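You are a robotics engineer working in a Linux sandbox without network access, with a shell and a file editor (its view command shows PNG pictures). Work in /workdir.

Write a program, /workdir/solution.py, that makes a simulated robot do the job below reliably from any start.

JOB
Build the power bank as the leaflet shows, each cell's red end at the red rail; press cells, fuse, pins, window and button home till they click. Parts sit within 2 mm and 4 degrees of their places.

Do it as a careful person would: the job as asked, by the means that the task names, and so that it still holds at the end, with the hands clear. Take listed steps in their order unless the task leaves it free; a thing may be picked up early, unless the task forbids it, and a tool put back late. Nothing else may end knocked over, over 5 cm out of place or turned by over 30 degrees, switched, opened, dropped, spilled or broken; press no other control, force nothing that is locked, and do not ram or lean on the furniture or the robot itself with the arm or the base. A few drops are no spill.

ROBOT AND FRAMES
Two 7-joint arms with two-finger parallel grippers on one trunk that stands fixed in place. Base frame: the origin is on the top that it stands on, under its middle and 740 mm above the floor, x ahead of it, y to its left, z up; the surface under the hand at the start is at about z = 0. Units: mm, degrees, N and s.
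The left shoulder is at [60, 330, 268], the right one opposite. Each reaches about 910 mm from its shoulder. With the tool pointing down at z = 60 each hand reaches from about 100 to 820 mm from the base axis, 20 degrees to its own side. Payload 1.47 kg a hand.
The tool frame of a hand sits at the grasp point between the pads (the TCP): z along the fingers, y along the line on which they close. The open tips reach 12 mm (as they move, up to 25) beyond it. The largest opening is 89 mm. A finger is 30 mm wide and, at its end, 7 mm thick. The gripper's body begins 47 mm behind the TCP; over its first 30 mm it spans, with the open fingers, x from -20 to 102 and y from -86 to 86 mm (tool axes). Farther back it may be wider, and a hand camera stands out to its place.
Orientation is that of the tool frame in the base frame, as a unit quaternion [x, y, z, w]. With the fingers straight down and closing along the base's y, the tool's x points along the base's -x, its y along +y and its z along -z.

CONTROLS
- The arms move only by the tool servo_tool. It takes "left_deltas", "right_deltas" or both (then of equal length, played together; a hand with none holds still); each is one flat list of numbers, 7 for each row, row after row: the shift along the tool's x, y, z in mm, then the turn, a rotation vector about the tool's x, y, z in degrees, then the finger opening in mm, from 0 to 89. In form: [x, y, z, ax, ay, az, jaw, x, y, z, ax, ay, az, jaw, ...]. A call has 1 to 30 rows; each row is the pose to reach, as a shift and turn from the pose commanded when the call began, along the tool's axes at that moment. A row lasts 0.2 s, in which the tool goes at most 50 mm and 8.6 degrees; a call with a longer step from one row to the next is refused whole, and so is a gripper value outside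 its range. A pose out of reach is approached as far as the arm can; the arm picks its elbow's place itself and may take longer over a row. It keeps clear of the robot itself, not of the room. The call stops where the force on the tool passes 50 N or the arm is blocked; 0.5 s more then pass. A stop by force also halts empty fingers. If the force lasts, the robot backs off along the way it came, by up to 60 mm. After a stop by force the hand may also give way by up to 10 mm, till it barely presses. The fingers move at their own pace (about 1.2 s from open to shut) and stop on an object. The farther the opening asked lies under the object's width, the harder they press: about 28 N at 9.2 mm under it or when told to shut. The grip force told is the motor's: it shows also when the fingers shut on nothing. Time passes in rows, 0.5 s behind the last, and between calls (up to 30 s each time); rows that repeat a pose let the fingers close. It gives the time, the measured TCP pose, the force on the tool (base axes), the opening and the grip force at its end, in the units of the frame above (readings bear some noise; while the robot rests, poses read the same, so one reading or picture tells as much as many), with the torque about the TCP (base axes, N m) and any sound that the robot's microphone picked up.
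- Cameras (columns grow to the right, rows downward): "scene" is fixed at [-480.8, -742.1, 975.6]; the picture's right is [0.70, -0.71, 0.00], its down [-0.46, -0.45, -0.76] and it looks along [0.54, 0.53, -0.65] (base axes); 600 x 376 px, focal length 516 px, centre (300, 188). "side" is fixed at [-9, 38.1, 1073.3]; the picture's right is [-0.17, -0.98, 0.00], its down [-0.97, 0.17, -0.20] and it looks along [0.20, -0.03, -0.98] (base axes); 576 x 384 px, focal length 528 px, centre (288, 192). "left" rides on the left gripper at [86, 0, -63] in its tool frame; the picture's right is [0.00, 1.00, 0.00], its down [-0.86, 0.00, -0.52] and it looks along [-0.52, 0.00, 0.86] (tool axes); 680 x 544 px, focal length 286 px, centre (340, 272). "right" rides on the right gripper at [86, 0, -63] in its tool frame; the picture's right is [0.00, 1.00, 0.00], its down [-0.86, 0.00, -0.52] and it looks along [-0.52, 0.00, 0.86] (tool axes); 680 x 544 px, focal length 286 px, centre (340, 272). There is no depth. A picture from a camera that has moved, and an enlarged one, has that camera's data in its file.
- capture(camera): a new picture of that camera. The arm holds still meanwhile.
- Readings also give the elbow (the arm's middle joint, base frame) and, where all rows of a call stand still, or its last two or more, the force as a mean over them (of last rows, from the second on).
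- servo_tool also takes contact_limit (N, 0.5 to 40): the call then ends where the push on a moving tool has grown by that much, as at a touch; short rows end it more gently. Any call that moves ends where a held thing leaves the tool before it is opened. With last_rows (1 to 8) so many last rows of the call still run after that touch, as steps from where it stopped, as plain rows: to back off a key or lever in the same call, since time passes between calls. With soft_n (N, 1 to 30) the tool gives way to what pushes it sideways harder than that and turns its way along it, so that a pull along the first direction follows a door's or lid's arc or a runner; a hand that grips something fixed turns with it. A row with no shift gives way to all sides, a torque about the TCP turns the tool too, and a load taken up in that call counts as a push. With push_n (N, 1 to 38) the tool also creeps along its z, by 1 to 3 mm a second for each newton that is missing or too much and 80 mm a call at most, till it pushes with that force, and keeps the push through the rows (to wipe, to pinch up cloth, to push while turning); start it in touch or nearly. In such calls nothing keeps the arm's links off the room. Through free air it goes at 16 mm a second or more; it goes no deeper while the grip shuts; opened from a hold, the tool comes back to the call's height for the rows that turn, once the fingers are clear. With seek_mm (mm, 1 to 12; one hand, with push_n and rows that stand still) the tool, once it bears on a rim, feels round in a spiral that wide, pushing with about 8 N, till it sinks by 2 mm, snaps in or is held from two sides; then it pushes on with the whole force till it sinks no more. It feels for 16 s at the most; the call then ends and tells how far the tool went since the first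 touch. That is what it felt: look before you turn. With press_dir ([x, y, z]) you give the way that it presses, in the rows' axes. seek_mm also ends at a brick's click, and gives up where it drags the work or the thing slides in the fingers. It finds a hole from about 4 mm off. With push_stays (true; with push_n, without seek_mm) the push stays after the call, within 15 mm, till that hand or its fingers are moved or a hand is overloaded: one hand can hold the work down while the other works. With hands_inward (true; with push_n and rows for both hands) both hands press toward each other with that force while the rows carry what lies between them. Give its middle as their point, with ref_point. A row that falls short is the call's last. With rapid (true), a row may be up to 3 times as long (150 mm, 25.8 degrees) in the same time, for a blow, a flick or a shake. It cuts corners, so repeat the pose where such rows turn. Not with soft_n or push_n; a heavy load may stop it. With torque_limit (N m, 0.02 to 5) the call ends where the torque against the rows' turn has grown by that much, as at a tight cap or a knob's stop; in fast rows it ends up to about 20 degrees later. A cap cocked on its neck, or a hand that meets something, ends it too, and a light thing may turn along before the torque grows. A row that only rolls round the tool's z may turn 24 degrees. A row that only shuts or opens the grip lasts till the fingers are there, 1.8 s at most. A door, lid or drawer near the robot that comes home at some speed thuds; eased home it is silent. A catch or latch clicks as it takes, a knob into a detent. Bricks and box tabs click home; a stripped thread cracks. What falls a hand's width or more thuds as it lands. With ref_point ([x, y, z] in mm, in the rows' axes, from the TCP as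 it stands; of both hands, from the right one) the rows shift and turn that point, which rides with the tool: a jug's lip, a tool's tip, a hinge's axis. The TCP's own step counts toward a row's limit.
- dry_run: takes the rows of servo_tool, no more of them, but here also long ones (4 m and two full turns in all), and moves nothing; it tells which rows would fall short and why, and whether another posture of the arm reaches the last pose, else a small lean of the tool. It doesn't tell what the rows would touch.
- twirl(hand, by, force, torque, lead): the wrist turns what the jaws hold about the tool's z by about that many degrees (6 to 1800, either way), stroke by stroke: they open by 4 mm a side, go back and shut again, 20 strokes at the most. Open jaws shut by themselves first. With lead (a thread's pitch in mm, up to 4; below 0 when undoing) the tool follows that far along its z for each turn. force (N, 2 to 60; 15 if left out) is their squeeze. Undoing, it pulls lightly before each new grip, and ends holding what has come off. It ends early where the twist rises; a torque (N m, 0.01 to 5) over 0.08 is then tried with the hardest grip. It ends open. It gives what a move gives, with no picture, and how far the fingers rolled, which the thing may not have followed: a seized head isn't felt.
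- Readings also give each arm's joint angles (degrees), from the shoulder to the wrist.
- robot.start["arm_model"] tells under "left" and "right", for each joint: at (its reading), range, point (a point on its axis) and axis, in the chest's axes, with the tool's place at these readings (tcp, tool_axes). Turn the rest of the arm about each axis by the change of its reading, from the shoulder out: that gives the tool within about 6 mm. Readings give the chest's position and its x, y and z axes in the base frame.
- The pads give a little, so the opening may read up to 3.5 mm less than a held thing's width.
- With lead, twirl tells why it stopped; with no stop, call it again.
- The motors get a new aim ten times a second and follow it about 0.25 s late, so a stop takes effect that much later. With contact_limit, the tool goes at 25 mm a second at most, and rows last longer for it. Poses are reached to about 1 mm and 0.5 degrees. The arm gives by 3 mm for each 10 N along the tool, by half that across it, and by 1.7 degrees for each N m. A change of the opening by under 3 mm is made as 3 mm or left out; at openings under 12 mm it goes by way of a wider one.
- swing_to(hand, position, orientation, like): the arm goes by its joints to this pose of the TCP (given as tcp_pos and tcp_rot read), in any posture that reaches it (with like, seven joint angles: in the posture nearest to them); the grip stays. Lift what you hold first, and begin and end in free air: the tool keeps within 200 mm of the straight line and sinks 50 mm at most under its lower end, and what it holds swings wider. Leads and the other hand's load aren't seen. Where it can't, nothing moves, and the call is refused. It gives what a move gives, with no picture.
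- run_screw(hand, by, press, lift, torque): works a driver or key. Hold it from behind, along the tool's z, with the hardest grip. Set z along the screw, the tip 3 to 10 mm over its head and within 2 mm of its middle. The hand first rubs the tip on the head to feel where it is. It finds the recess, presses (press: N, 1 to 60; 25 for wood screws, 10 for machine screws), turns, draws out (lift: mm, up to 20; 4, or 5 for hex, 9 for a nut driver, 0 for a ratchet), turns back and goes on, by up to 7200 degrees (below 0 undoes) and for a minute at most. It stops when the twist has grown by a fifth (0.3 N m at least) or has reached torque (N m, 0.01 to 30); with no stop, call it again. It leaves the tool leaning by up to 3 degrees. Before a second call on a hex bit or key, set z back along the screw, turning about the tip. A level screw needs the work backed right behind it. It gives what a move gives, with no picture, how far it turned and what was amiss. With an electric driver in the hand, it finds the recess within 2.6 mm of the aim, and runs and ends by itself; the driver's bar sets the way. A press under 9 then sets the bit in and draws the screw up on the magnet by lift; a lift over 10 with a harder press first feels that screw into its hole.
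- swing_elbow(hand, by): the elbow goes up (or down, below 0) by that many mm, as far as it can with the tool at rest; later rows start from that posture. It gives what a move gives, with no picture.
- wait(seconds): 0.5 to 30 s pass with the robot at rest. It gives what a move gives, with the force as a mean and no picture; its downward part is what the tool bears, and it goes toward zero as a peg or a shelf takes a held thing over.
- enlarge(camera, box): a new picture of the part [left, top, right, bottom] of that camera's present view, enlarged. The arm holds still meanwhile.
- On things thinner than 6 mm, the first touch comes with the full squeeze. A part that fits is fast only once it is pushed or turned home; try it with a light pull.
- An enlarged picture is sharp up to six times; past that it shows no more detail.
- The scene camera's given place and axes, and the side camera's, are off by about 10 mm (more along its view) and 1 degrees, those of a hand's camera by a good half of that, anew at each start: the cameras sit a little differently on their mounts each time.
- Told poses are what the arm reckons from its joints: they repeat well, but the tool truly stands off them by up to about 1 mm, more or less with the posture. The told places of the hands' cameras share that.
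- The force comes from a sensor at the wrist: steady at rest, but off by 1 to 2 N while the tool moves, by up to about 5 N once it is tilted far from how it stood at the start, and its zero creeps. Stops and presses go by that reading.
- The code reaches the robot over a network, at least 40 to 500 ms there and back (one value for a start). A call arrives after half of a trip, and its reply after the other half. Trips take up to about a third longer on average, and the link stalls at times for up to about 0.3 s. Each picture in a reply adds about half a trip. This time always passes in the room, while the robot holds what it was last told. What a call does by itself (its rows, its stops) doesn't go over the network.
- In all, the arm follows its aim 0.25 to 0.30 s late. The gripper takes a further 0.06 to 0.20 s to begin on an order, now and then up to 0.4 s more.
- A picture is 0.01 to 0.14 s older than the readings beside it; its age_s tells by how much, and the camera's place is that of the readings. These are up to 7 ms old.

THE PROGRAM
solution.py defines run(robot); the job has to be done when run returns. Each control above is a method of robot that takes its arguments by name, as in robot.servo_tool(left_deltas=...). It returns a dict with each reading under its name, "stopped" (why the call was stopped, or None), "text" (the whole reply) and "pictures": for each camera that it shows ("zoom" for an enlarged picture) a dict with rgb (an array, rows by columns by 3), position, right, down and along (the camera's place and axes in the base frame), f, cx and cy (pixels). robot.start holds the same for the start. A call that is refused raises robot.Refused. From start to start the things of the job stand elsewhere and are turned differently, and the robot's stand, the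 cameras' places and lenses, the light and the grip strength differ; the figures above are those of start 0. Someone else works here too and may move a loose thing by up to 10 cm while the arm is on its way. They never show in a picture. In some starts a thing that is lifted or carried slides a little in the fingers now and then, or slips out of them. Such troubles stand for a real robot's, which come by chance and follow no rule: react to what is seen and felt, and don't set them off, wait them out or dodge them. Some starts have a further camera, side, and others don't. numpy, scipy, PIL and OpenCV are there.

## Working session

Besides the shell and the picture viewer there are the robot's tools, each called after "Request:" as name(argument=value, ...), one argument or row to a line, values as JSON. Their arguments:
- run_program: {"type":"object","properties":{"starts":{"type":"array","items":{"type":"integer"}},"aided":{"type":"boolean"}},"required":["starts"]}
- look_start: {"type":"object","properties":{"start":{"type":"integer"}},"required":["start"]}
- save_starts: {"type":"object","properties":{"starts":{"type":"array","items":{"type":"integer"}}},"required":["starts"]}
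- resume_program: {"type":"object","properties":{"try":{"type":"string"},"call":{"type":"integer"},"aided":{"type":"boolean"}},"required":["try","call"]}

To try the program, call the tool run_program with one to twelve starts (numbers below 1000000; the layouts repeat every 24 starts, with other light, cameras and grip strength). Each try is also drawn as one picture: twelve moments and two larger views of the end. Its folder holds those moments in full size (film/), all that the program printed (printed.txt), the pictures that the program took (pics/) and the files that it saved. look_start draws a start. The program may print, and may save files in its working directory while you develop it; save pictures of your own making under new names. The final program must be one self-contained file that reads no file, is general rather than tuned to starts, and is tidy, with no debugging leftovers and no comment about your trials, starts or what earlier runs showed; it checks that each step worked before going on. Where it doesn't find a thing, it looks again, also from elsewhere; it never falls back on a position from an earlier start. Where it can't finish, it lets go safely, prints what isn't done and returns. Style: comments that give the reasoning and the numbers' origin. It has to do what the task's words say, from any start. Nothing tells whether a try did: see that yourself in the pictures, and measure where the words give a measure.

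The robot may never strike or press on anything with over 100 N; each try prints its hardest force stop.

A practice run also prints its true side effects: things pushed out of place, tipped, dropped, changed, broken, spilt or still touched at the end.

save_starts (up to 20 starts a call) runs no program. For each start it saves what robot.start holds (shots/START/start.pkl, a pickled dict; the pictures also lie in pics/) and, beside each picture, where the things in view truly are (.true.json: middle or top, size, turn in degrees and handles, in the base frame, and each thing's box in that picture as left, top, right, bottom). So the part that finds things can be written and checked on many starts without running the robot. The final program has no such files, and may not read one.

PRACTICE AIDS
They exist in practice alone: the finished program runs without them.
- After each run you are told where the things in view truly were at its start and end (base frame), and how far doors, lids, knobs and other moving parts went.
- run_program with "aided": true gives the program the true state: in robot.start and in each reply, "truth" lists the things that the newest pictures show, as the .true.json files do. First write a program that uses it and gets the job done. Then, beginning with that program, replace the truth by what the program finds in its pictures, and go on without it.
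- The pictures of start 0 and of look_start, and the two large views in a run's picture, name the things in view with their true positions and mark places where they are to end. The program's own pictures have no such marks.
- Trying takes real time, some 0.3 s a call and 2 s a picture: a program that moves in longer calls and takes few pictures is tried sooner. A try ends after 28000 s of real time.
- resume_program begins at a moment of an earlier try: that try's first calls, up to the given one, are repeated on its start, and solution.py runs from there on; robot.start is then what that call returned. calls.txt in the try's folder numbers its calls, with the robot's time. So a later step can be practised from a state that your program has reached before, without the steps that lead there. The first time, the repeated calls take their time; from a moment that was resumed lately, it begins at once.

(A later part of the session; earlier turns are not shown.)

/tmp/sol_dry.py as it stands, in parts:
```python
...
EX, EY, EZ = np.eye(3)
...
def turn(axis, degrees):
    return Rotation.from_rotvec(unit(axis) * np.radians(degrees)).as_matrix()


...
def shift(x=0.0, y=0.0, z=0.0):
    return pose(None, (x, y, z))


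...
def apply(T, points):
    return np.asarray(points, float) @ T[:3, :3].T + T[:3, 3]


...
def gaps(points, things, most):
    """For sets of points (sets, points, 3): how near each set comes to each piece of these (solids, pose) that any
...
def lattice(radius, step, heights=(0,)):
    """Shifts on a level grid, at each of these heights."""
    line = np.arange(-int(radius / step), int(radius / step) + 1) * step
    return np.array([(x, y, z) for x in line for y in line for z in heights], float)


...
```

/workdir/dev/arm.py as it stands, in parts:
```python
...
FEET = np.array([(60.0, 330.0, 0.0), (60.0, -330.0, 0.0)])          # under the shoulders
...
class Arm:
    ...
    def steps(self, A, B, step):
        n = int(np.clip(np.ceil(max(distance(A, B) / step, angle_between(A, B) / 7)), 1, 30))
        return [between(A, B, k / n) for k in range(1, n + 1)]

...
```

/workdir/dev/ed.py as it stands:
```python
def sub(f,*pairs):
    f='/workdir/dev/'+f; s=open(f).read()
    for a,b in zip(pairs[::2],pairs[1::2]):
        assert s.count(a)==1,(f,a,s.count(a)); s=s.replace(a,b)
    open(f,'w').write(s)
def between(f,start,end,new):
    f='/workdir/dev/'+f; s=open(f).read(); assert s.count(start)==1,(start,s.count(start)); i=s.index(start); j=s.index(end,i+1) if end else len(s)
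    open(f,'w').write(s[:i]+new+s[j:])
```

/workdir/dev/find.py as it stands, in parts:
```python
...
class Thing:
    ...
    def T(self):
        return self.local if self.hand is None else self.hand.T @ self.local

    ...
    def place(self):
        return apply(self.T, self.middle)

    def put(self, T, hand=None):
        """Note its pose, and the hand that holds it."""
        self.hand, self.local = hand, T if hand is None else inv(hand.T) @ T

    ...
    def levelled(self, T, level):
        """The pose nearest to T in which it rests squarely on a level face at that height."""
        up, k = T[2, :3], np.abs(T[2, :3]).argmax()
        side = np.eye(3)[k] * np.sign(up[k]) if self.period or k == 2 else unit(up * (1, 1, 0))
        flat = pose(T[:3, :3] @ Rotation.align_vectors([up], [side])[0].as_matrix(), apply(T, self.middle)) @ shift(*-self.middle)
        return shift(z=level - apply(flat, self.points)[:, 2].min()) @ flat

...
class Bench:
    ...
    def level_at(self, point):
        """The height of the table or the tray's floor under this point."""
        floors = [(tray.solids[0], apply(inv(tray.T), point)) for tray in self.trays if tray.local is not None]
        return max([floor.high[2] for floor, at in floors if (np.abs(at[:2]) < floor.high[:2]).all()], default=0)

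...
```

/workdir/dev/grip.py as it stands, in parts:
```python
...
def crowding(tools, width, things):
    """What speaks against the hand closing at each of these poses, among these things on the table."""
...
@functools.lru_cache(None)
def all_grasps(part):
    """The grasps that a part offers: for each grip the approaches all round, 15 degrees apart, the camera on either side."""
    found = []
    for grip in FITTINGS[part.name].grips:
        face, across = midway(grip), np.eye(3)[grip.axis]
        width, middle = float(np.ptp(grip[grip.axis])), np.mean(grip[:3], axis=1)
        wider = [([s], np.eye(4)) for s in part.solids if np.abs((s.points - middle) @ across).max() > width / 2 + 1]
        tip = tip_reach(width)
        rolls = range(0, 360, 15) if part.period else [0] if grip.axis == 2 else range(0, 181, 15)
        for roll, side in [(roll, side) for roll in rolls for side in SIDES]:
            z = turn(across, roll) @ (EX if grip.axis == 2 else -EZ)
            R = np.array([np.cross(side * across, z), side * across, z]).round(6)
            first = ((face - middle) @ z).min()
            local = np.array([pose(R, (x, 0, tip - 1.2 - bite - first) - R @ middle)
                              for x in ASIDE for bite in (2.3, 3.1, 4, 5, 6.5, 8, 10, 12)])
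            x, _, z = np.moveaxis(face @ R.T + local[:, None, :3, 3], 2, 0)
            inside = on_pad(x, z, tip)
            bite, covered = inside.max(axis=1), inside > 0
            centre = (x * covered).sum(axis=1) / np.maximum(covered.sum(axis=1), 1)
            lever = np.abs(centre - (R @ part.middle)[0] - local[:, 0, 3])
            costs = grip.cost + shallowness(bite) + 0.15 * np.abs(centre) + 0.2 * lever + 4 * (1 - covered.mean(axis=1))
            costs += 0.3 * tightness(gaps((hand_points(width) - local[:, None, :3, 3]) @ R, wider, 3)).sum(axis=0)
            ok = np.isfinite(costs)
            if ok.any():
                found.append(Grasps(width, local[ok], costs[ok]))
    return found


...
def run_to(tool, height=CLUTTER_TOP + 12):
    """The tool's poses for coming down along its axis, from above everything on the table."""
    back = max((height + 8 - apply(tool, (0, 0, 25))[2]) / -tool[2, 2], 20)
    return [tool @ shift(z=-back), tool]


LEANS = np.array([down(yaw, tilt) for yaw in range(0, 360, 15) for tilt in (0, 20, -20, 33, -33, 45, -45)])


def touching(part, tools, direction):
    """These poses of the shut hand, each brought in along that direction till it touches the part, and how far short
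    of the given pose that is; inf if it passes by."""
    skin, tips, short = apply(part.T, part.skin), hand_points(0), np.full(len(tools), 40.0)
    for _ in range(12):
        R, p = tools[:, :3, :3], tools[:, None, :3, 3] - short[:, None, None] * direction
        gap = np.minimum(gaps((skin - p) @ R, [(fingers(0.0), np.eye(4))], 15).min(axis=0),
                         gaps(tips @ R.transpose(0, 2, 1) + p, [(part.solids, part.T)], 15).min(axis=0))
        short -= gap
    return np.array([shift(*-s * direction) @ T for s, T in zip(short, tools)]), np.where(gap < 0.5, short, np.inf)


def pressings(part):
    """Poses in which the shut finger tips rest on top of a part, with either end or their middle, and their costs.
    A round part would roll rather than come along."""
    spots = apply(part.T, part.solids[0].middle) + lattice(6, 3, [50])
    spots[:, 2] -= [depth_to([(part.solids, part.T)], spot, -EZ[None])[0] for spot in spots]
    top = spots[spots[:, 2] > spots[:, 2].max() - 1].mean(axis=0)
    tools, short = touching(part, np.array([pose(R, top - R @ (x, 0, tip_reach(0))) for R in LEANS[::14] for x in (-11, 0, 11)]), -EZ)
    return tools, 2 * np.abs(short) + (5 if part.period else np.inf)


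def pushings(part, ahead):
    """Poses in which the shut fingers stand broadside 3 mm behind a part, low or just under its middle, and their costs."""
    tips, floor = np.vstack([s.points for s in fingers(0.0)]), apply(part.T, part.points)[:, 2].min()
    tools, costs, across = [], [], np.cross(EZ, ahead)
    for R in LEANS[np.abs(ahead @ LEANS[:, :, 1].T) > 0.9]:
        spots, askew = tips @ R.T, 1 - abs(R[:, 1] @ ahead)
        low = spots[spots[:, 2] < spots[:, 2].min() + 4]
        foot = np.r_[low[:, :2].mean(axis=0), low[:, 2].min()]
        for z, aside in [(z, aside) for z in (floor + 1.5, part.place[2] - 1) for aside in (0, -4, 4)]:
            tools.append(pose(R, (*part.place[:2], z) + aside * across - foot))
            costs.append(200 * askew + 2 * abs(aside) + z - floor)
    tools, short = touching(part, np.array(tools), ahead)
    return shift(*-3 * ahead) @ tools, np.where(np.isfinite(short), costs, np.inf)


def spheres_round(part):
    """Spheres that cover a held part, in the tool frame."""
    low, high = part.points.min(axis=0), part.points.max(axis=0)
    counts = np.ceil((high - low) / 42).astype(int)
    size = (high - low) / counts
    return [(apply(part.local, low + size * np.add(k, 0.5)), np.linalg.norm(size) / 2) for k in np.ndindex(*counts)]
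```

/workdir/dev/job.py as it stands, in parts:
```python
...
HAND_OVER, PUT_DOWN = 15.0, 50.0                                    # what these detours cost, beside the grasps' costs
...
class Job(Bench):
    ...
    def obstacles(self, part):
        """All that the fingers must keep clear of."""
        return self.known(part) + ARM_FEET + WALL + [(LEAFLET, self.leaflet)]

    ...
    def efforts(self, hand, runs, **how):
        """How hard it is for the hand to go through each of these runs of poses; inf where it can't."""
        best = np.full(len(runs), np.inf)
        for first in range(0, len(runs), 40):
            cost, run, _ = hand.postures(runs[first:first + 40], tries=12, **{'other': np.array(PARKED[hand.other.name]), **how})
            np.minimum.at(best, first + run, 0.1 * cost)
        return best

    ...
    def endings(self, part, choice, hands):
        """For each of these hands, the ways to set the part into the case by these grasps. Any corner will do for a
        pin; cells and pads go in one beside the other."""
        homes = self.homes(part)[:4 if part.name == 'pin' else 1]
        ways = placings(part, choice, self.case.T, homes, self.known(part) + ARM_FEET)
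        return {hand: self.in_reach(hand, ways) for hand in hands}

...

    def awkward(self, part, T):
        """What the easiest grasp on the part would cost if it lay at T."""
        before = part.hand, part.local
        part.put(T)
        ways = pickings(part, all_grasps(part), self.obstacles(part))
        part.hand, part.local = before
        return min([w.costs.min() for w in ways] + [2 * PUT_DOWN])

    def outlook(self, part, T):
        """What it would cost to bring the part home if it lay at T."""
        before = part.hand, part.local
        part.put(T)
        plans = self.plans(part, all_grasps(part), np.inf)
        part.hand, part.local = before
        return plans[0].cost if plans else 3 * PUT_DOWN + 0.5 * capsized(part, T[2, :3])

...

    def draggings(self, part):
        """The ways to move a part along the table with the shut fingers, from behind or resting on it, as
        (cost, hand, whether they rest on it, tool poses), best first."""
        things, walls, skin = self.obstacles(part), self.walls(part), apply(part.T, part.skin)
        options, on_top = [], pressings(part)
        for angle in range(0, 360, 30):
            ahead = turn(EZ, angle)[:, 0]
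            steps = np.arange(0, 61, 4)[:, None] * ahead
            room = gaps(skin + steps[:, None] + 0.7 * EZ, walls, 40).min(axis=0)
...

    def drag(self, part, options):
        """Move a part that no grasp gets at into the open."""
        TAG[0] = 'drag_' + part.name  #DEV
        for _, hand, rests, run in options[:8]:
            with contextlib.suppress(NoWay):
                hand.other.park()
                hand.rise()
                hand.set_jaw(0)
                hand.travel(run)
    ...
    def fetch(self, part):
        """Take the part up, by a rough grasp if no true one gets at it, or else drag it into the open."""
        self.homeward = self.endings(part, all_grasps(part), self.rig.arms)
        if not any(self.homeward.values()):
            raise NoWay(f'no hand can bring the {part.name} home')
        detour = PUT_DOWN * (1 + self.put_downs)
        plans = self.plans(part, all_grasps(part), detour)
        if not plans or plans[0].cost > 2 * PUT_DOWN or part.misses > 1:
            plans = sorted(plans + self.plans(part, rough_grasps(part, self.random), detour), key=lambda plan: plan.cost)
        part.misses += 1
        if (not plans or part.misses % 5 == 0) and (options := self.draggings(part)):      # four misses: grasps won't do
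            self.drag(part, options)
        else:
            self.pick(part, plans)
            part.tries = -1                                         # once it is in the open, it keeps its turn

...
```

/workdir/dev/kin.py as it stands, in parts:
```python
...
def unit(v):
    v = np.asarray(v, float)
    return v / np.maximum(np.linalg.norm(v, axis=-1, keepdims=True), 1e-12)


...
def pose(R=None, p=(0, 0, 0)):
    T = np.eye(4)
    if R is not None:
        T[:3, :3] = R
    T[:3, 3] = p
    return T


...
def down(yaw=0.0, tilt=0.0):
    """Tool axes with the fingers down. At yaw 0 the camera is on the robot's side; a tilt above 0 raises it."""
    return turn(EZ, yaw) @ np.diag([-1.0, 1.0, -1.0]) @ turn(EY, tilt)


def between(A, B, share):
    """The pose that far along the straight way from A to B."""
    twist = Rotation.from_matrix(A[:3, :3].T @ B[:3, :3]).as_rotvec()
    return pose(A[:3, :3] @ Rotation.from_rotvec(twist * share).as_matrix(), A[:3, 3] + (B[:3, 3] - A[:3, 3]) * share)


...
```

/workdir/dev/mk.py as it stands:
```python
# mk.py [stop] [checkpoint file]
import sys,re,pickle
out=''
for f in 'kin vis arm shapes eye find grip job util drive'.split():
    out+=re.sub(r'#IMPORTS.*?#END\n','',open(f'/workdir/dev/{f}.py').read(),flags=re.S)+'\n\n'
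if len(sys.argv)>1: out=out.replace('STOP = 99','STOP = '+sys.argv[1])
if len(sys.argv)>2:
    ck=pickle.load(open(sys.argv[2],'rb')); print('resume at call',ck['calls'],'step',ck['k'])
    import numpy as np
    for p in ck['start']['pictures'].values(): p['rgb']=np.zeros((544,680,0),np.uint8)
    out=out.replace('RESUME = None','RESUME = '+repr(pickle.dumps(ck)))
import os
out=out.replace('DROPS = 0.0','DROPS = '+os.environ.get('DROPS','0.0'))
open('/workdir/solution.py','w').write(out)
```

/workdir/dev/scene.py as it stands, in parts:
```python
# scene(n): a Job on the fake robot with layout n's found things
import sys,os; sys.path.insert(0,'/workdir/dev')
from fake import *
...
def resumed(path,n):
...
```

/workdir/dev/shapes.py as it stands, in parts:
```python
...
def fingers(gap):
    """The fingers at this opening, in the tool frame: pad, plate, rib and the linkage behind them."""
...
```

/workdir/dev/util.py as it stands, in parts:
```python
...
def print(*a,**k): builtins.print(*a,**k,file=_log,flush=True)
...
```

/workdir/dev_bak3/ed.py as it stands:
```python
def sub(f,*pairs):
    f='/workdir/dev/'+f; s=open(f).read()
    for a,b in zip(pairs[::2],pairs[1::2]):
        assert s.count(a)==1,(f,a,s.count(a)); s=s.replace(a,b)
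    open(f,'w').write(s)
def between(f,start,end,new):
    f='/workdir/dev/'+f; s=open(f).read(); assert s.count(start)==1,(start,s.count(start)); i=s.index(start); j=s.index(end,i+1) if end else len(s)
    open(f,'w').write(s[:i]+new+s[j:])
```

```bash
cd /workdir; export OMP_NUM_THREADS=1 OPENBLAS_NUM_THREADS=1; cat > /tmp/t4.py <<'EOF'
import sys,time; sys.path.insert(0,'/workdir/dev')
from scene import *
for run,k,n,at in (('036_start48',13,0,(140,375,0)),('036_start54',13,6,(142,379,0)),('036_start51',15,3,(150,297,0))):
    g,s=resumed(f'/workdir/runs/{run}/ck{k}.pkl',n); p=min((t for t in s.things if t.name=='pin' and t.local is not None),key=lambda t:np.linalg.norm(t.place-at))
    p.put(p.levelled(p.T,s.level_at(p.place)))
    print(run,p.place,p.T[:3,2].round(2))
    s.homeward=s.endings(p,g['all_grasps'](p),s.rig.arms); t=time.time()
    for c,h,rests,run in s.draggings(p)[:8]:
        print('  ',round(c),h.name,rests,run[1][:3,3],'z',run[1][:3,2].round(2).tolist(),'y',run[1][:3,1].round(2).tolist(),'move',(run[2]-run[1])[:3,3], 'tip-part',apply(run[1],(0,0,24))-p.place)
    print(round(time.time()-t))
EOF
timeout 550 python3 /tmp/t4.py; grep -h "^drag" runs/036_start{48,51,54}/log.txt | cut -c1-170 | head -50
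```

```text
036_start48 [138.04 375.63   6.83] [0.49 0.87 0.  ]
   197 left False [147.89 402.94  28.23] z [-0.71, 0.0, -0.71] y [0.0, 1.0, 0.0] move [  0. -15.   0.] tip-part [-7.13 27.31  4.44]
   201 left False [143.89 399.31  28.23] z [-0.71, 0.0, -0.71] y [0.0, 1.0, 0.0] move [  0. -15.   0.] tip-part [-11.13  23.68   4.44]
   205 left False [142.43 400.06  29.06] z [-0.54, 0.0, -0.84] y [-0.0, -1.0, 0.0] move [  0. -15.   0.] tip-part [-8.68 24.43  2.11]
   205 left False [156.57 396.43  28.23] z [-0.68, 0.18, -0.71] y [0.26, 0.97, 0.0] move [ -7.5  -12.99   0.  ] tip-part [ 2.13 25.19  4.44]
   208 left False [155.61 394.76  32.56] z [-0.68, 0.18, -0.71] y [0.26, 0.97, 0.0] move [ -7.5  -12.99   0.  ] tip-part [ 1.17 23.52  8.76]
   209 left False [159.61 393.69  28.23] z [-0.68, 0.18, -0.71] y [0.26, 0.97, 0.0] move [ -7.5  -12.99   0.  ] tip-part [ 5.17 22.45  4.44]
18
036_start54 [142.85 379.75   6.82] [-0.61 -0.8   0.  ]
   188 left False [148.7  400.67  28.23] z [-0.71, 0.0, -0.71] y [0.0, 1.0, 0.0] move [  0. -15.   0.] tip-part [-11.13  20.92   4.44]
   192 left False [143.24 400.48  29.06] z [-0.54, 0.0, -0.84] y [-0.0, -1.0, 0.0] move [  0. -15.   0.] tip-part [-12.68  20.73   2.11]
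   193 left False [152.7  400.67  28.23] z [-0.71, 0.0, -0.71] y [0.0, 1.0, 0.0] move [  0. -15.   0.] tip-part [-7.13 20.92  4.44]
   196 left False [159.94 398.05  28.23] z [-0.68, 0.18, -0.71] y [0.26, 0.97, 0.0] move [ -7.5  -12.99   0.  ] tip-part [ 0.69 22.7   4.44]
   200 left False [159.94 398.05  32.55] z [-0.68, 0.18, -0.71] y [0.26, 0.97, 0.0] move [ -7.5  -12.99   0.  ] tip-part [ 0.69 22.7   8.76]
   201 right False [162.68 394.4   32.55] z [-0.61, 0.35, -0.71] y [0.5, 0.87, 0.0] move [ -7.5  -12.99   0.  ] tip-part [ 5.13 23.14  8.76]
18
036_start51 [149.2  297.56  10.81] [0.96 0.27 0.  ]
   211 right False [174.04 291.91  36.54] z [-0.18, 0.68, -0.71] y [0.97, 0.26, 0.0] move [-15.   0.   0.] tip-part [20.44 10.75  8.76]
   212 left False [174.04 291.91  36.54] z [-0.18, 0.68, -0.71] y [0.97, 0.26, 0.0] move [-15.   0.   0.] tip-part [20.44 10.75  8.76]
   219 right False [172.63 297.18  37.37] z [-0.14, 0.53, -0.84] y [-0.97, -0.26, 0.0] move [-15.   0.   0.] tip-part [20.04 12.25  6.43]
18
drag pin right top 55 [139.66 374.2    6.7 ] [60.  0.  0.] [-0.48  0.21 -0.85] [ 0.81  0.47 -0.34]
dragged #834 1321.8 right [222.7, 379.7, 29.4] F [-0.4, 0.2, 0.5] gap 0.0 22.6 
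drag pin right push 33 [135.49 197.96   6.61] [-31.5  -54.56   0.  ] [-0.48 -0.21 -0.85] [ 0.81 -0.47 -0.34]
dragged #885 1423.3 right [103.0, 168.2, 33.2] F [-0.1, -0.2, 0.3] gap 0.0 22.7 
drag pin right top 50 [138.61 375.12   6.8 ] [60.  0.  0.] [-0.48  0.21 -0.85] [ 0.81  0.47 -0.34]
dragged #1090 1759.0 right [222.5, 379.8, 28.6] F [-0.2, -0.4, 0.3] gap 0.0 22.9 
drag pin left push 28 [135.43 195.55   6.79] [-31.5  -54.56   0.  ] [-0.06  0.52 -0.85] [ 0.81 -0.47 -0.34]
dragged #1137 1851.8 left [100.1, 157.0, 34.2] F [0.0, 0.6, -0.3] gap 0.0 22.7 
drag pin right top 49 [140.94 374.55   6.8 ] [60.  0.  0.] [-0.48  0.21 -0.85] [ 0.81  0.47 -0.34]
dragged #1185 1951.5 right [224.8, 380.3, 31.3] F [-0.2, -0.2, 0.7] gap 0.0 23.5 
drag pin right top 59 [141.35 374.49   6.79] [60.  0.  0.] [-0.48  0.21 -0.85] [ 0.81  0.47 -0.34]
dragged #1332 2214.0 right [224.3, 380.0, 31.0] F [-0.3, -0.7, 0.6] gap 0.0 22.4 
drag pin right top 57 [141.27 374.6    6.77] [60.  0.  0.] [-0.48  0.21 -0.85] [ 0.81  0.47 -0.34]
dragged #1377 2304.5 right [225.1, 379.6, 31.5] F [-0.2, -0.7, 0.5] gap 0.0 22.3 
drag pin right top 71 [141.   374.77   6.78] [60.  0.  0.] [-0.48  0.21 -0.85] [ 0.81  0.47 -0.34]
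dragged #1424 2394.3 right [224.0, 379.8, 28.8] F [-0.3, -0.3, 0.5] gap 0.0 22.4 
drag pin right top 56 [141.48 374.68   6.8 ] [60.  0.  0.] [-0.48  0.21 -0.85] [ 0.81  0.47 -0.34]
dragged #1468 2479.4 right [224.1, 380.1, 31.1] F [0.0, -0.3, 0.7] gap 0.0 23.3 
drag pin right top 87 [141.39 374.76   6.74] [60.  0.  0.] [-0.48  0.21 -0.85] [ 0.81  0.47 -0.34]
dragged #1515 2572.2 right [224.5, 379.7, 31.3] F [0.2, 0.0, -0.1] gap 0.0 23.3 
drag pin left top 86 [141.43 375.1    6.8 ] [51.96 30.    0.  ] [-0.48  0.21 -0.85] [ 0.81  0.47 -0.34]
dragged #1557 2657.4 left [217.2, 409.8, 30.6] F [-0.1, -0.3, -0.3] gap 0.0 22.5 
drag pin right top 107 [141.76 375.26   6.8 ] [60.  0.  0.] [-0.48  0.21 -0.85] [ 0.81  0.47 -0.34]
dragged #1608 2759.1 right [224.5, 380.5, 30.9] F [0.3, 0.4, 0.1] gap 0.0 22.5 
drag pin right top 68 [141.63 375.38   6.8 ] [60.  0.  0.] [-0.48  0.21 -0.85] [ 0.81  0.47 -0.34]
dragged #1653 2847.1 right [225.0, 381.2, 31.8] F [0.0, 0.2, -0.4] gap 0.0 22.9 
drag pin right top 64 [141.83 375.3    6.78] [60.  0.  0.] [-0.48  0.21 -0.85] [ 0.81  0.47 -0.34]
dragged #1698 2934.9 right [225.1, 380.4, 31.4] F [0.2, -0.1, 0.0] gap 0.0 22.7 
drag pin left top 95 [142.07 375.11   6.8 ] [51.96 30.    0.  ] [-0.48  0.21 -0.85] [ 0.81  0.47 -0.34]
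dragged #1741 3016.7 left [217.3, 411.0, 30.4] F [0.0, -0.4, -0.2] gap 0.0 23.2 
drag pin left push 134 [142.1  376.95   6.78] [ 19.5  -33.77   0.  ] [-0.67  0.   -0.74] [-0.74  0.    0.67]
dragged #1787 3104.0 left [161.1, 366.6, 28.2] F [0.1, -0.5, -0.2] gap 0.0 22.7 
drag pin right top 159 [152.91 347.31   6.71] [ 20.78 -12.     0.  ] [-0.3   0.17 -0.94] [ 0.81 -0.47 -0.34]
dragged #1833 3196.2 right [192.5, 329.1, 31.0] F [-0.1, 0.2, 0.4] gap 0.0 22.3 
drag pin right top 90 [157.62 343.51   6.71] [31.18 18.    0.  ] [-0.3   0.17 -0.94] [ 0.81 -0.47 -0.34]
dragged #1887 3300.4 right [207.7, 356.2, 29.4] F [0.1, 0.2, 0.4] gap 0.0 22.8 
drag pin right top 127 [159.05 345.37   6.76] [36.  0.  0.] [-0.3   0.17 -0.94] [ 0.81 -0.47 -0.34]
dragged #1940 3402.8 right [213.7, 340.2, 32.6] F [-0.1, 0.5, 0.5] gap 0.0 22.3 
drag pin left top 97 [159.05 345.32   6.73] [30.   51.96  0.  ] [-0.48  0.21 -0.85] [ 0.81  0.47 -0.34]
dragged #2008 3534.5 left [213.0, 401.5, 30.4] F [-0.2, -0.8, -0.4] gap 0.0 23.0 
drag pin right top 141 [148.69 297.38  11.87] [  0. -60.   0.] [-0.17  0.3  -0.94] [ 0.47 -0.81 -0.34]
dragged #938 1433.3 right [158.6, 231.6, 38.7] F [0.3, 0.2, -0.7] gap 0.0 22.7 ['head pan, tilt: [-5.4, 66.0]']
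drag pin right top 144 [148.07 295.69  10.9 ] [  0. -60.   0.] [-0.17  0.3  -0.94] [ 0.47 -0.81 -0.34]
dragged #983 1506.7 right [158.0, 229.3, 38.6] F [0.1, 0.0, -1.0] gap 0.0 22.8 ['head pan, tilt: [-5.4, 66.0]']
drag pin right top 147 [148.72 292.88  11.9 ] [ 12.   -20.78   0.  ] [-0.42  0.31 -0.85] [0.   0.94 0.34]
dragged #1037 1593.4 right [176.0, 266.3, 37.7] F [-0.2, -0.1, -0.9] gap 0.0 22.3 ['head pan, tilt: [-5.4, 66.0]']
drag pin right top 46 [141.31 380.11   6.88] [ 31.18 -18.     0.  ] [-0.48  0.21 -0.85] [ 0.81  0.47 -0.34]
dragged #960 1705.9 right [190.9, 356.8, 27.0] F [0.9, 0.7, 1.3] gap 0.0 23.0 ['head pan, tilt: [-0.8, 64.9]']
drag pin right push 118 [160.16 231.34  11.02] [ 7.5  12.99  0.  ] [-0.48 -0.21 -0.85] [ 0.81 -0.47 -0.34]
dragged #1126 2021.8 right [156.7, 232.9, 37.9] F [0.1, 1.0, 2.0] gap 0.0 22.7 ['head pan, tilt: [-0.8, 64.9]']
```

```bash
cd /workdir; export OMP_NUM_THREADS=1 OPENBLAS_NUM_THREADS=1; cat > /tmp/e5.py <<'EOF'
import sys; sys.path.insert(0,'/workdir/dev')
from ed import *
sub('grip.py', '''    tools, costs, across = [], [], np.cross(EZ, ahead)
    for R in LEANS[np.abs(ahead @ LEANS[:, :, 1].T) > 0.9]:''', '''    tools, costs, across, body = [], [], np.cross(EZ, ahead), apply(part.T, part.solids[0].middle)
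    for R in LEANS[np.abs(ahead @ LEANS[:, :, 1].T) > 0.85]:''',
'''(floor + 1.5, part.place[2] - 1) for aside in (0, -4, 4)]:''', '''(floor + 1.5, body[2] - 2.5, body[2] - 0.7) for aside in (0, -4, 4, -8, 8)]:''',
'''(*part.place[:2], z)''', '''(*body[:2], z)''', '200 * askew + 2 * abs(aside)', '80 * askew + 1.5 * abs(aside)')
sub('job.py', '''        """What the easiest grasp on the part would cost if it lay at T."""''', '''        """What the easiest grasp on the part would cost if it lay at T. Near an arm's foot all are hard."""''',
'''        return min([w.costs.min() for w in ways] + [2 * PUT_DOWN])''', '''        return min([w.costs.min() for w in ways] + [2 * PUT_DOWN]) + 2 * max(125 - np.linalg.norm(FEET - T[:3, 3], axis=1).min(), 0)''')
EOF
python3 /tmp/e5.py; python3 dev/mk.py; timeout 550 python3 /tmp/t4.py
```

```text
036_start48 [138.04 375.63   6.83] [0.49 0.87 0.  ]
   221 left False [162.11 370.35  31.06] z [-0.71, 0.0, -0.71] y [0.0, 1.0, 0.0] move [-31.5   54.56   0.  ] tip-part [ 7.1  -5.28  7.26]
   222 left False [161.23 363.89  28.23] z [-0.71, 0.0, -0.71] y [0.0, 1.0, 0.0] move [-31.5   54.56   0.  ] tip-part [  6.21 -11.74   4.44]
   222 left False [159.85 366.28  31.06] z [-0.71, 0.0, -0.71] y [0.0, 1.0, 0.0] move [-31.5   54.56   0.  ] tip-part [ 4.83 -9.35  7.26]
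   225 left False [145.63 398.91  31.06] z [-0.71, 0.0, -0.71] y [0.0, 1.0, 0.0] move [ 19.5  -33.77   0.  ] tip-part [-9.39 23.28  7.26]
   226 left False [144.93 400.12  28.23] z [-0.71, 0.0, -0.71] y [0.0, 1.0, 0.0] move [ 19.5  -33.77   0.  ] tip-part [-10.09  24.49   4.44]
   229 left False [141.01 398.91  28.23] z [-0.71, 0.0, -0.71] y [0.0, 1.0, 0.0] move [ 19.5  -33.77   0.  ] tip-part [-14.01  23.28   4.44]
   274 left False [150.8  402.42  28.23] z [-0.71, 0.0, -0.71] y [0.0, 1.0, 0.0] move [  0. -15.   0.] tip-part [-4.21 26.79  4.44]
   275 left False [145.35 403.28  29.06] z [-0.54, 0.0, -0.84] y [-0.0, -1.0, 0.0] move [  0. -15.   0.] tip-part [-5.77 27.65  2.11]
54
036_start54 [142.85 379.75   6.82] [-0.61 -0.8   0.  ]
   197 left False [141.75 396.7   28.23] z [-0.71, 0.0, -0.71] y [0.0, 1.0, 0.0] move [ 25.5  -44.17   0.  ] tip-part [-18.07  16.96   4.44]
   204 left False [143.34 393.95  32.85] z [-0.71, 0.0, -0.71] y [0.0, 1.0, 0.0] move [ 25.5  -44.17   0.  ] tip-part [-16.48  14.2    9.06]
   207 left False [137.62 394.41  29.06] z [-0.54, 0.0, -0.84] y [-0.0, -1.0, 0.0] move [ 25.5  -44.17   0.  ] tip-part [-18.3   14.66   2.11]
   213 left False [161.75 362.06  28.23] z [-0.71, 0.0, -0.71] y [0.0, 1.0, 0.0] move [-31.5   54.56   0.  ] tip-part [  1.92 -17.68   4.44]
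   213 left False [160.57 364.11  31.05] z [-0.71, 0.0, -0.71] y [0.0, 1.0, 0.0] move [-31.5   54.56   0.  ] tip-part [  0.74 -15.63   7.26]
   217 left False [159.74 365.55  32.85] z [-0.71, 0.0, -0.71] y [0.0, 1.0, 0.0] move [-31.5   54.56   0.  ] tip-part [ -0.09 -14.19   9.06]
   260 left False [149.06 400.41  31.05] z [-0.71, 0.0, -0.71] y [0.0, 1.0, 0.0] move [  0. -15.   0.] tip-part [-10.77  20.67   7.26]
   260 left False [149.06 400.67  28.23] z [-0.71, 0.0, -0.71] y [0.0, 1.0, 0.0] move [  0. -15.   0.] tip-part [-10.77  20.92   4.44]
56
036_start51 [149.2  297.56  10.81] [0.96 0.27 0.  ]
   283 left False [176.61 295.67  35.04] z [-0.35, 0.61, -0.71] y [0.87, 0.5, 0.0] move [-12.99  -7.5    0.  ] tip-part [18.92 12.81  7.26]
   284 right False [176.61 295.67  35.04] z [-0.35, 0.61, -0.71] y [0.87, 0.5, 0.0] move [-12.99  -7.5    0.  ] tip-part [18.92 12.81  7.26]
   285 left False [168.96 286.64  36.84] z [-0.61, -0.35, -0.71] y [-0.5, 0.87, 0.0] move [-7.5  12.99  0.  ] tip-part [  5.06 -19.4    9.06]
   285 left False [176.31 295.49  36.84] z [-0.35, 0.61, -0.71] y [0.87, 0.5, 0.0] move [-12.99  -7.5    0.  ] tip-part [18.62 12.64  9.06]
   287 left False [169.02 286.54  35.04] z [-0.61, -0.35, -0.71] y [-0.5, 0.87, 0.0] move [-7.5  12.99  0.  ] tip-part [  5.12 -19.5    7.26]
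   288 left False [169.29 285.67  36.84] z [-0.68, -0.18, -0.71] y [-0.26, 0.97, 0.0] move [-7.5  12.99  0.  ] tip-part [  3.7  -16.28   9.06]
   289 right False [173.61 293.52  35.04] z [-0.18, 0.68, -0.71] y [0.97, 0.26, 0.0] move [-15.   0.   0.] tip-part [20.01 12.36  7.26]
   290 left False [173.61 293.52  35.04] z [-0.18, 0.68, -0.71] y [0.97, 0.26, 0.0] move [-15.   0.   0.] tip-part [20.01 12.36  7.26]
60
```

```bash
cd /workdir; export OMP_NUM_THREADS=1 OPENBLAS_NUM_THREADS=1; cat > /tmp/t5.py <<'EOF'
import sys,time; sys.path.insert(0,'/workdir/dev')
from scene import *
for run,k,n,at in (('036_start51',15,3,(150,297,0)),('036_start51',12,3,(150,297,0))):
    g,s=resumed(f'/workdir/runs/{run}/ck{k}.pkl',n); p=min((t for t in s.things if t.name=='pin' and t.local is not None),key=lambda t:np.linalg.norm(t.place-at))
    print(run,p.place,p.T[:3,2].round(2), apply(p.T,p.solids[0].middle), s.trays[0].T[:2].round(2))
    things, walls, skin = s.obstacles(p), s.walls(p), apply(p.T, p.skin)
    for angle in (240,270,300,330):
        ahead = turn(EZ, angle)[:, 0]; steps = np.arange(0, 61, 4)[:, None] * ahead
        room = g['gaps'](skin + steps[:, None] + 0.7 * EZ, walls, 40).min(axis=0); print(angle,room)
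        tools,costs=g['pushings'](p,ahead); tools=tools[np.isfinite(costs)]
        feet=np.min([g['foot_room'](tools@shift(z=-b),0) for b in (0,30,60)],axis=0)
        pts=g['hand_points'](0)@tools[:,:3,:3].transpose(0,2,1)+tools[:,None,:3,3]
        ob=g['gaps'](pts,things,5).min(0); m=np.minimum(feet,ob)
        for i in np.argsort(-m)[:3]: print('   ',feet[i].round(1),ob[i].round(1),tools[i][:3,3],tools[i][:3,2].round(2),tools[i][:3,1].round(2),[s.efforts(h,[g['run_to'](tools[i])],jaw=0).round()[0].item() for h in s.rig.arms])
EOF
timeout 550 python3 /tmp/t5.py; grep -n "inspect pin" runs/036_start51/log.txt | head; grep -n "^grasp" runs/036_start51/log.txt | tail -8
```

```text
036_start51 [149.2  297.56  11.12] [ 0.96  0.27 -0.05] [154.98 299.16  10.82] [[  1.     0.     0.   257.49]
 [ -0.     1.     0.   185.65]]
240 [-0.78 -1.01 -1.38 -1.35 -1.36 -1.45 -1.44 -1.44 -1.38 -1.46  0.22  2.03  4.02  6.01  8.    9.99]
    4.5 2.2 [161.64 320.28  32.36] [-0.34  0.   -0.94] [-0. -1.  0.] [inf, 13.0]
    5.1 1.9 [164.62 313.75  35.05] [-0.35  0.61 -0.71] [0.87 0.5  0.  ] [13.0, 12.0]
    3.1 1.7 [161.28 315.97  31.99] [-0.35  0.61 -0.71] [0.87 0.5  0.  ] [13.0, 13.0]
270 [-0.78 -0.78 -0.78 -0.79 -0.79 -0.79 -0.79 -0.79 -0.8  -0.8  -0.8  -0.8  -0.8  -0.81 -0.81 -0.81]
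    3.4 1.0 [163.37 318.98  32.82] [-0.54  0.   -0.84] [-0. -1.  0.] [13.0, 14.0]
    1.0 1.0 [157.64 321.32  32.36] [-0.33 -0.09 -0.94] [ 0.26 -0.97  0.  ] [inf, 15.0]
    2.8 0.9 [164.82 318.96  31.99] [-0.71  0.   -0.71] [0. 1. 0.] [12.0, inf]
300 [-0.78 -0.66 -0.55 -0.43 -0.08  1.01  1.6  -0.42 -2.36 -1.81 -3.59 -3.1   0.36  3.81  1.42 -2.04]
    -1.9 -1.2 [158.48 320.79  31.99] [-0.61 -0.35 -0.71] [-0.5   0.87  0.  ] [inf, inf]
    -1.9 -1.2 [158.48 320.79  31.99] [-0.61 -0.35 -0.71] [ 0.5  -0.87  0.  ] [inf, inf]
    -2.3 -1.0 [158.94 319.59  31.99] [-0.68 -0.18 -0.71] [ 0.26 -0.97  0.  ] [inf, inf]
330 [-0.78 -0.55 -0.42  1.29  0.68 -1.93 -3.92 -5.83 -5.93 -5.91 -5.93 -5.91 -5.92 -5.93 -4.28 -2.29]
    -10.1 -1.0 [150.34 316.92  35.05] [-0.61 -0.35 -0.71] [-0.5   0.87  0.  ] [inf, inf]
    -10.1 -1.0 [150.34 316.92  35.05] [-0.61 -0.35 -0.71] [ 0.5  -0.87  0.  ] [inf, inf]
    -10.4 -0.0 [150.77 316.67  36.85] [-0.61 -0.35 -0.71] [ 0.5  -0.87  0.  ] [inf, inf]
036_start51 [149.2  297.56  11.12] [ 0.96  0.27 -0.05] [154.98 299.16  10.82] [[  1.    -0.     0.   257.15]
 [  0.     1.     0.   184.62]]
240 [ 0.17 -0.23 -1.33 -1.48 -1.43 -1.32 -1.44 -1.45 -1.42 -1.47 -0.18  1.59  3.42  5.42  7.42  9.42]
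    4.5 3.7 [161.64 320.28  32.36] [-0.34  0.   -0.94] [-0. -1.  0.] [inf, 13.0]
    5.1 3.1 [164.62 313.75  35.05] [-0.35  0.61 -0.71] [0.87 0.5  0.  ] [13.0, 12.0]
    3.1 2.8 [161.28 315.97  31.99] [-0.35  0.61 -0.71] [0.87 0.5  0.  ] [13.0, 13.0]
270 [0.17 0.4  0.4  0.39 0.39 0.39 0.39 0.39 0.38 0.38 0.38 0.38 0.38 0.37 0.37 0.37]
    3.4 2.4 [163.37 318.98  32.82] [-0.54  0.   -0.84] [-0. -1.  0.] [13.0, 14.0]
    2.8 2.4 [164.82 318.96  31.99] [-0.71  0.   -0.71] [0. 1. 0.] [16.0, inf]
    6.7 2.1 [168.04 323.22  31.99] [-0.61 -0.35 -0.71] [-0.5   0.87  0.  ] [inf, inf]
300 [ 0.17  0.52  0.63  0.75  0.79  1.88  0.91 -1.09 -3.09 -2.57 -4.15 -4.29 -0.96  2.51  2.74 -0.72]
    -1.9 -0.4 [158.48 320.79  31.99] [-0.61 -0.35 -0.71] [-0.5   0.87  0.  ] [inf, inf]
    -1.9 -0.4 [158.48 320.79  31.99] [-0.61 -0.35 -0.71] [ 0.5  -0.87  0.  ] [inf, inf]
    -2.3 0.4 [158.94 319.59  31.99] [-0.68 -0.18 -0.71] [ 0.26 -0.97  0.  ] [inf, inf]
330 [ 0.17  0.63  0.75  2.1   1.39 -0.69 -3.4  -5.09 -5.38 -5.66 -5.94 -5.95 -5.93 -5.9  -4.94 -2.92]
    -10.1 -0.9 [150.34 316.92  35.05] [-0.61 -0.35 -0.71] [-0.5   0.87  0.  ] [inf, inf]
    -10.1 -0.9 [150.34 316.92  35.05] [-0.61 -0.35 -0.71] [ 0.5  -0.87  0.  ] [inf, inf]
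    -10.4 0.9 [150.77 316.67  36.85] [-0.61 -0.35 -0.71] [ 0.5  -0.87  0.  ] [inf, inf]
455:inspect pin 1.0 [358.64 245.31  10.88] [357.86 244.91  10.87] tilt 90.0
469:inspect pin 0.99 [300.86 -10.02   8.64] [300.68  -7.89   6.88] tilt 90.0
523:inspect pin 0.97 [210.46 154.    11.1 ] [209.48 151.66  11.05] tilt 90.0
537:inspect pin 0.98 [300.    -8.88   6.84] [301.07  -7.61   6.87] tilt 90.0
589:inspect pin 1.0 [226.13 318.58   6.79] [226.23 317.72   7.04] tilt 90.0
604:inspect pin 1.01 [300.65   0.17   7.03] [300.27   1.04   6.9 ] tilt 90.0
656:inspect pin 0.96 [149.2  297.56  11.12] [148.69 297.38  11.87] tilt 93.0
671:inspect pin 1.01 [148.73 296.33  11.28] [148.07 295.69  10.9 ] tilt 90.0
686:inspect pin 0.94 [149.07 294.1   11.18] [148.72 292.88  11.9 ] tilt 92.0
702:inspect pin 0.96 [150.81 286.43  12.8 ] [150.6  285.96  12.23] tilt 92.0
525:grasp right 13.6 [-11.92   0.    21.41] [0.71 0.   0.71]
539:grasp left 5.0 [-18.95   0.    19.37] [-1. -0. -0.]
592:grasp right 25.05 [-12.    -0.53  20.65] [0. 1. 0.]
606:grasp left 5.0 [-18.95   0.    19.37] [-1. -0. -0.]
705:grasp left 13.6 [ 2.09  0.   25.96] [ 0.87  0.   -0.5 ]
720:grasp right 5.0 [-18.95   0.    19.37] [-1. -0. -0.]
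774:grasp left 23.8 [ 8.28  0.   28.33] [-0.26 -0.   -0.97]
807:grasp left 14.8 [11.47  0.   26.98] [-0.26 -0.   -0.97]
```

```bash
cd /workdir; export OMP_NUM_THREADS=1 OPENBLAS_NUM_THREADS=1; cat > /tmp/e6.py <<'EOF'
import sys; sys.path.insert(0,'/workdir/dev')
from ed import *
between('job.py','    def awkward(self, part, T):','    def outlook(','')
sub('job.py','''    def outlook(self, part, T):''','''    def outlook(self, part, T, detour=np.inf):''','''all_grasps(part), np.inf)''','''all_grasps(part), detour)''')
between('job.py','    def draggings(self, part):','    def drag(self','''    def strokes(self, part, rests, tools, costs, steps):
        """From these poses of the shut hand on or behind a part: for every third of the steps, the cheapest way to take it
        that far, as (which step, cost, hand, tool poses)."""
        things, costs, tightest = self.obstacles(part), costs + 10 * (1 + tools[:, 2, 2]), np.zeros(len(costs))
        for k, step in enumerate(steps):
            move, ok = step + 3 * unit(steps[-1]) * (k and not rests), np.isfinite(costs + tightest)
            if not ok.any():
                return
            tightest[ok] = np.maximum(tightest[ok], crowding(shift(*move - rests * EZ) @ tools[ok], 0, things))
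            sums = costs + tightest / 2
            best = [i for i in np.argsort(sums)[:25] if np.isfinite(sums[i])]
            if best and k in range(3, len(steps), 3):
                runs = [[*run_to(tools[i]), shift(*move) @ tools[i]] for i in best]
                for hand in self.rig.arms:
                    totals = sums[best] + self.efforts(hand, runs, jaw=0)
                    if np.isfinite(totals.min()):
                        yield k, totals.min(), hand, runs[totals.argmin()]

    def draggings(self, part):
        """The ways to move a part along the table with the shut fingers, from behind or resting on it, as
        (cost, hand, whether they rest on it, tool poses), best first. It should end in the open, far from the arms' feet."""
        walls, skin, on_top, options = self.walls(part), apply(part.T, part.skin), pressings(part), []
        for angle in range(0, 360, 30):
            ahead = turn(EZ, angle)[:, 0]
            steps = np.arange(0, 61, 4)[:, None] * ahead
            room = gaps(skin + steps[:, None] + 0.7 * EZ, walls, 25).min(axis=0)
            steps = steps[np.logical_and.accumulate(room > np.clip(room[0], -3, 0.5) - 1)]
            found = [(rests, *stroke) for rests, starts in ((True, on_top), (False, pushings(part, ahead)))
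                     for stroke in self.strokes(part, rests, *starts, steps)] if len(steps) > 3 else []
            for k in {stroke[1] for stroke in found}:
                T = shift(*steps[k]) @ part.T
                after = self.outlook(part, T, PUT_DOWN) - room[k] + 2 * max(125 - np.linalg.norm(FEET - T[:3, 3], axis=1).min(), 0)
                after += 0.1 * k + self.random.uniform(0, 5 * part.misses)
                options += [(cost + after, hand, rests, run) for rests, end, cost, hand, run in found if end == k]
        return sorted(options, key=lambda option: option[0])

''')
sub('grip.py','''    spots = apply(part.T, part.solids[0].middle) + lattice(6, 3, [50])''','''    spots = apply(part.T, part.solids[0].middle) + lattice(6, 3, [50])''')
EOF
python3 /tmp/e6.py; python3 dev/mk.py; timeout 550 python3 /tmp/t4.py; sed -n 12,16p dev/kin.py
```

```text
036_start48 [138.04 375.63   6.83] [0.49 0.87 0.  ]
   202 left False [163.5  367.95  28.23] z [-0.71, 0.0, -0.71] y [0.0, 1.0, 0.0] move [-31.5   54.56   0.  ] tip-part [ 8.49 -7.68  4.44]
   213 left False [144.93 400.12  28.23] z [-0.71, 0.0, -0.71] y [0.0, 1.0, 0.0] move [ 19.5  -33.77   0.  ] tip-part [-10.09  24.49   4.44]
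   215 left False [163.5  367.95  28.23] z [-0.71, 0.0, -0.71] y [0.0, 1.0, 0.0] move [-25.5   44.17   0.  ] tip-part [ 8.49 -7.68  4.44]
   225 left False [144.93 400.12  28.23] z [-0.71, 0.0, -0.71] y [0.0, 1.0, 0.0] move [ 31.5  -54.56   0.  ] tip-part [-10.09  24.49   4.44]
   227 left False [144.93 400.12  28.23] z [-0.71, 0.0, -0.71] y [0.0, 1.0, 0.0] move [ 25.5  -44.17   0.  ] tip-part [-10.09  24.49   4.44]
   228 left False [159.15 366.12  29.06] z [-0.53, -0.14, -0.84] y [0.26, -0.97, 0.0] move [-19.5   33.77   0.  ] tip-part [  8.48 -12.89   2.11]
   236 left False [160.57 366.2   28.23] z [-0.68, -0.18, -0.71] y [-0.26, 0.97, 0.0] move [-13.5   23.38   0.  ] tip-part [  6.13 -13.82   4.44]
   238 left False [144.93 400.12  28.23] z [-0.71, 0.0, -0.71] y [0.0, 1.0, 0.0] move [ 13.5  -23.38   0.  ] tip-part [-10.09  24.49   4.44]
43
036_start54 [142.85 379.75   6.82] [-0.61 -0.8   0.  ]
   158 left False [141.75 396.7   28.23] z [-0.71, 0.0, -0.71] y [0.0, 1.0, 0.0] move [ 31.5  -54.56   0.  ] tip-part [-18.07  16.96   4.44]
   182 left False [141.75 396.7   28.23] z [-0.71, 0.0, -0.71] y [0.0, 1.0, 0.0] move [ 25.5  -44.17   0.  ] tip-part [-18.07  16.96   4.44]
   196 left False [161.75 362.06  28.23] z [-0.71, 0.0, -0.71] y [0.0, 1.0, 0.0] move [-31.5   54.56   0.  ] tip-part [  1.92 -17.68   4.44]
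   207 left False [161.75 362.06  28.23] z [-0.71, 0.0, -0.71] y [0.0, 1.0, 0.0] move [-25.5   44.17   0.  ] tip-part [  1.92 -17.68   4.44]
   212 left False [141.75 396.7   28.23] z [-0.71, 0.0, -0.71] y [0.0, 1.0, 0.0] move [ 19.5  -33.77   0.  ] tip-part [-18.07  16.96   4.44]
   217 left False [156.87 361.15  29.06] z [-0.53, -0.14, -0.84] y [0.26, -0.97, 0.0] move [-19.5   33.77   0.  ] tip-part [  1.39 -21.98   2.11]
   222 left False [161.25 364.1   28.23] z [-0.68, -0.18, -0.71] y [-0.26, 0.97, 0.0] move [-13.5   23.38   0.  ] tip-part [  2.   -20.04   4.44]
   228 left False [161.25 364.1   28.23] z [-0.68, -0.18, -0.71] y [-0.26, 0.97, 0.0] move [-7.5  12.99  0.  ] tip-part [  2.   -20.04   4.44]
42
036_start51 [149.2  297.56  10.81] [0.96 0.27 0.  ]
   197 left False [158.   276.7   35.04] z [-0.61, 0.35, -0.71] y [0.5, 0.87, 0.0] move [ 7.5  12.99  0.  ] tip-part [ -5.9  -12.37   7.26]
   198 right False [158.   276.7   35.04] z [-0.61, 0.35, -0.71] y [0.5, 0.87, 0.0] move [ 7.5  12.99  0.  ] tip-part [ -5.9  -12.37   7.26]
   237 right False [164.83 281.87  35.04] z [-0.71, 0.0, -0.71] y [0.0, 1.0, 0.0] move [ 0. 15.  0.] tip-part [ -1.35 -15.68   7.26]
   237 left False [164.63 279.43  35.04] z [-0.68, 0.18, -0.71] y [0.26, 0.97, 0.0] move [ 0. 15.  0.] tip-part [ -0.97 -13.73   7.26]
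   258 left False [176.61 295.67  35.04] z [-0.35, 0.61, -0.71] y [0.87, 0.5, 0.0] move [-12.99  -7.5    0.  ] tip-part [18.92 12.81  7.26]
   258 right False [176.61 295.67  35.04] z [-0.35, 0.61, -0.71] y [0.87, 0.5, 0.0] move [-12.99  -7.5    0.  ] tip-part [18.92 12.81  7.26]
   259 left False [169.02 286.54  35.04] z [-0.61, -0.35, -0.71] y [-0.5, 0.87, 0.0] move [-7.5  12.99  0.  ] tip-part [  5.12 -19.5    7.26]
   266 right False [173.61 293.52  35.04] z [-0.18, 0.68, -0.71] y [0.97, 0.26, 0.0] move [-15.   0.   0.] tip-part [20.01 12.36  7.26]
41
def unit(v):
    v = np.asarray(v, float)
    return v / np.maximum(np.linalg.norm(v, axis=-1, keepdims=True), 1e-12)
```

```bash
cd /workdir; export OMP_NUM_THREADS=1 OPENBLAS_NUM_THREADS=1; cat > /tmp/e7.py <<'EOF'
import sys; sys.path.insert(0,'/workdir/dev')
from ed import *
sub('job.py','''walls, 25).min(axis=0)
            steps = steps[np.logical_and.accumulate(room > np.clip(room[0], -3, 0.5) - 1)]''','''walls, 25)
            steps = steps[np.logical_and.accumulate((room > np.minimum(room[:, :1], 0.5) - 0.8).all(axis=0))]''','PUT_DOWN) - room[k] + 2','PUT_DOWN) - room[:, k].min() + 2')
EOF
python3 /tmp/e7.py; python3 dev/mk.py; cat > /tmp/t5.py <<'EOF'
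import sys,time; sys.path.insert(0,'/workdir/dev')
from scene import *
for run,k,n,at in (('036_start51',15,3,(150,297,0)),):
    g,s=resumed(f'/workdir/runs/{run}/ck{k}.pkl',n); p=min((t for t in s.things if t.name=='pin' and t.local is not None),key=lambda t:np.linalg.norm(t.place-at))
    things, walls, skin = s.obstacles(p), s.walls(p), apply(p.T, p.skin)
    print([(t.name,t.place.round().tolist()) for t in s.things if t.local is not None])
    for angle in (240,270):
        ahead = turn(EZ, angle)[:, 0]; steps = np.arange(0, 61, 4)[:, None] * ahead
        tools,costs=g['pushings'](p,ahead); ok=np.isfinite(costs); tools,costs=tools[ok],costs[ok]
        C=np.array([g['crowding'](shift(*st)@tools,0,things) for st in steps]).T
        for i in np.argsort(C[:,0])[:4]:
            pts=g['hand_points'](0)@tools[i,:3,:3].T+tools[i,:3,3]
            print(angle,costs[i].round(),C[i].round(),tools[i][:3,3],pts[pts[:,2].argmin()])
        print([(k,round(c),h.name) for k,c,h,r in s.strokes(p,False,tools,costs,steps)])
EOF
timeout 550 python3 /tmp/t5.py
```

```text
[('case', [186.0, -71.0, 12.0]), ('parts tray', [258.0, 186.0, 9.0]), ('lid tray', [258.0, -312.0, 6.0]), ('pin', [149.0, 298.0, 11.0]), ('button', [219.0, 119.0, 11.0]), ('window', [186.0, 95.0, 10.0])]
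240 18.0 [14. inf inf inf inf inf inf inf inf inf inf inf inf inf inf inf] [165.76 319.41  32.36] [168.94 321.41   5.43]
240 17.0 [15. inf inf inf 38. 40. 49. inf inf inf inf inf inf inf inf 28.] [167.72 311.12  36.85] [163.09 315.15   9.99]
240 18.0 [16. inf inf inf inf inf inf inf inf inf inf inf inf inf inf 37.] [165.44 315.17  31.99] [160.81 319.2    5.13]
240 21.0 [17. inf inf inf inf inf inf inf inf inf inf inf inf inf inf 37.] [164.62 313.75  35.05] [159.99 317.78   8.19]
[]
270 24.0 [21. inf inf inf inf inf inf inf inf inf inf inf inf inf inf inf] [168.04 323.22  31.99] [164.01 318.58   5.13]
270 27.0 [35. inf inf inf inf 20.  4.  3.  3.  3.  3.  3.  3.  3.  2.  1.] [163.32 320.28  35.88] [162.23 321.97   8.4 ]
270 14.0 [39. inf inf inf inf inf inf inf inf inf inf inf inf inf inf inf] [163.37 318.98  32.82] [163.27 320.98   5.34]
270 14.0 [39. inf inf inf inf inf inf inf inf inf inf inf inf inf inf inf] [157.45 320.69  32.36] [160.63 322.69   5.43]
[]
```

```bash
cd /workdir; export OMP_NUM_THREADS=1 OPENBLAS_NUM_THREADS=1; cat > /tmp/e8.py <<'EOF'
import sys; sys.path.insert(0,'/workdir/dev')
from ed import *
between('grip.py','LEANS = np.array(','def touching(','')
sub('grip.py','for R in LEANS[::14] for x','for R in map(down, range(0, 360, 30)) for x')
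between('grip.py','def pushings(','def spheres_round(','''def pushings(part, angle, random):
    """Poses in which the shut fingers stand 3 mm behind a part to push it in this direction, and their costs. It follows
    best where they meet it broadside, low and in the middle."""
    tips, floor = np.vstack([s.points for s in fingers(0.0)]), apply(part.T, part.points)[:, 2].min()
    (ahead, across, _), body = turn(EZ, angle).T, apply(part.T, part.solids[0].middle)
    tools, costs = [], []
    for askew, tilt, aside, z in random.uniform((-32, -48, -9, floor + 1.2), (32, 48, 9, body[2] + 2), (600, 4)):
        R = down(angle + askew + random.choice((-90, 90)), tilt)
        spots = tips @ R.T
        low = spots[spots[:, 2] < spots[:, 2].min() + 4]
        tools.append(pose(R, (*body[:2], z) + aside * across - np.r_[low[:, :2].mean(axis=0), low[:, 2].min()]))
        costs.append((askew / 10) ** 2 + 1.5 * abs(aside) + 1.5 * (z - floor))
    tools, short = touching(part, np.array(tools), ahead)
    return shift(*-3 * ahead) @ tools, np.where(np.isfinite(short), costs, np.inf)


''')
sub('job.py','''            ahead = turn(EZ, angle)[:, 0]
            steps = np.arange(0, 61, 4)[:, None] * ahead
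''','''            steps = np.arange(0, 61, 4)[:, None] * turn(EZ, angle)[:, 0]
''','''            found = [(rests, *stroke) for rests, starts in ((True, on_top), (False, pushings(part, ahead)))
                     for stroke in self.strokes(part, rests, *starts, steps)] if len(steps) > 3 else []
''','''            if len(steps) <= 3:
                continue
            found = [(rests, *stroke) for rests, starts in ((True, on_top), (False, pushings(part, angle, self.random)))
                     for stroke in self.strokes(part, rests, *starts, steps)]
''')
sub('grip.py',"skin, tips, short = apply(part.T, part.skin),","skin, tips, short = apply(part.T, part.skin[::len(part.skin) // 400 + 1]),")
EOF
python3 /tmp/e8.py; python3 dev/mk.py; /usr/bin/time -v timeout 550 python3 /tmp/t4.py 2>&1 | grep -v "^\s[A-Z]" ; sed -n 57,60p dev/kin.py
```

```text
bash: line 339: /usr/bin/time: No such file or directory
def down(yaw=0.0, tilt=0.0):
    """Tool axes with the fingers down. At yaw 0 the camera is on the robot's side; a tilt above 0 raises it."""
    return turn(EZ, yaw) @ np.diag([-1.0, 1.0, -1.0]) @ turn(EY, tilt)
```

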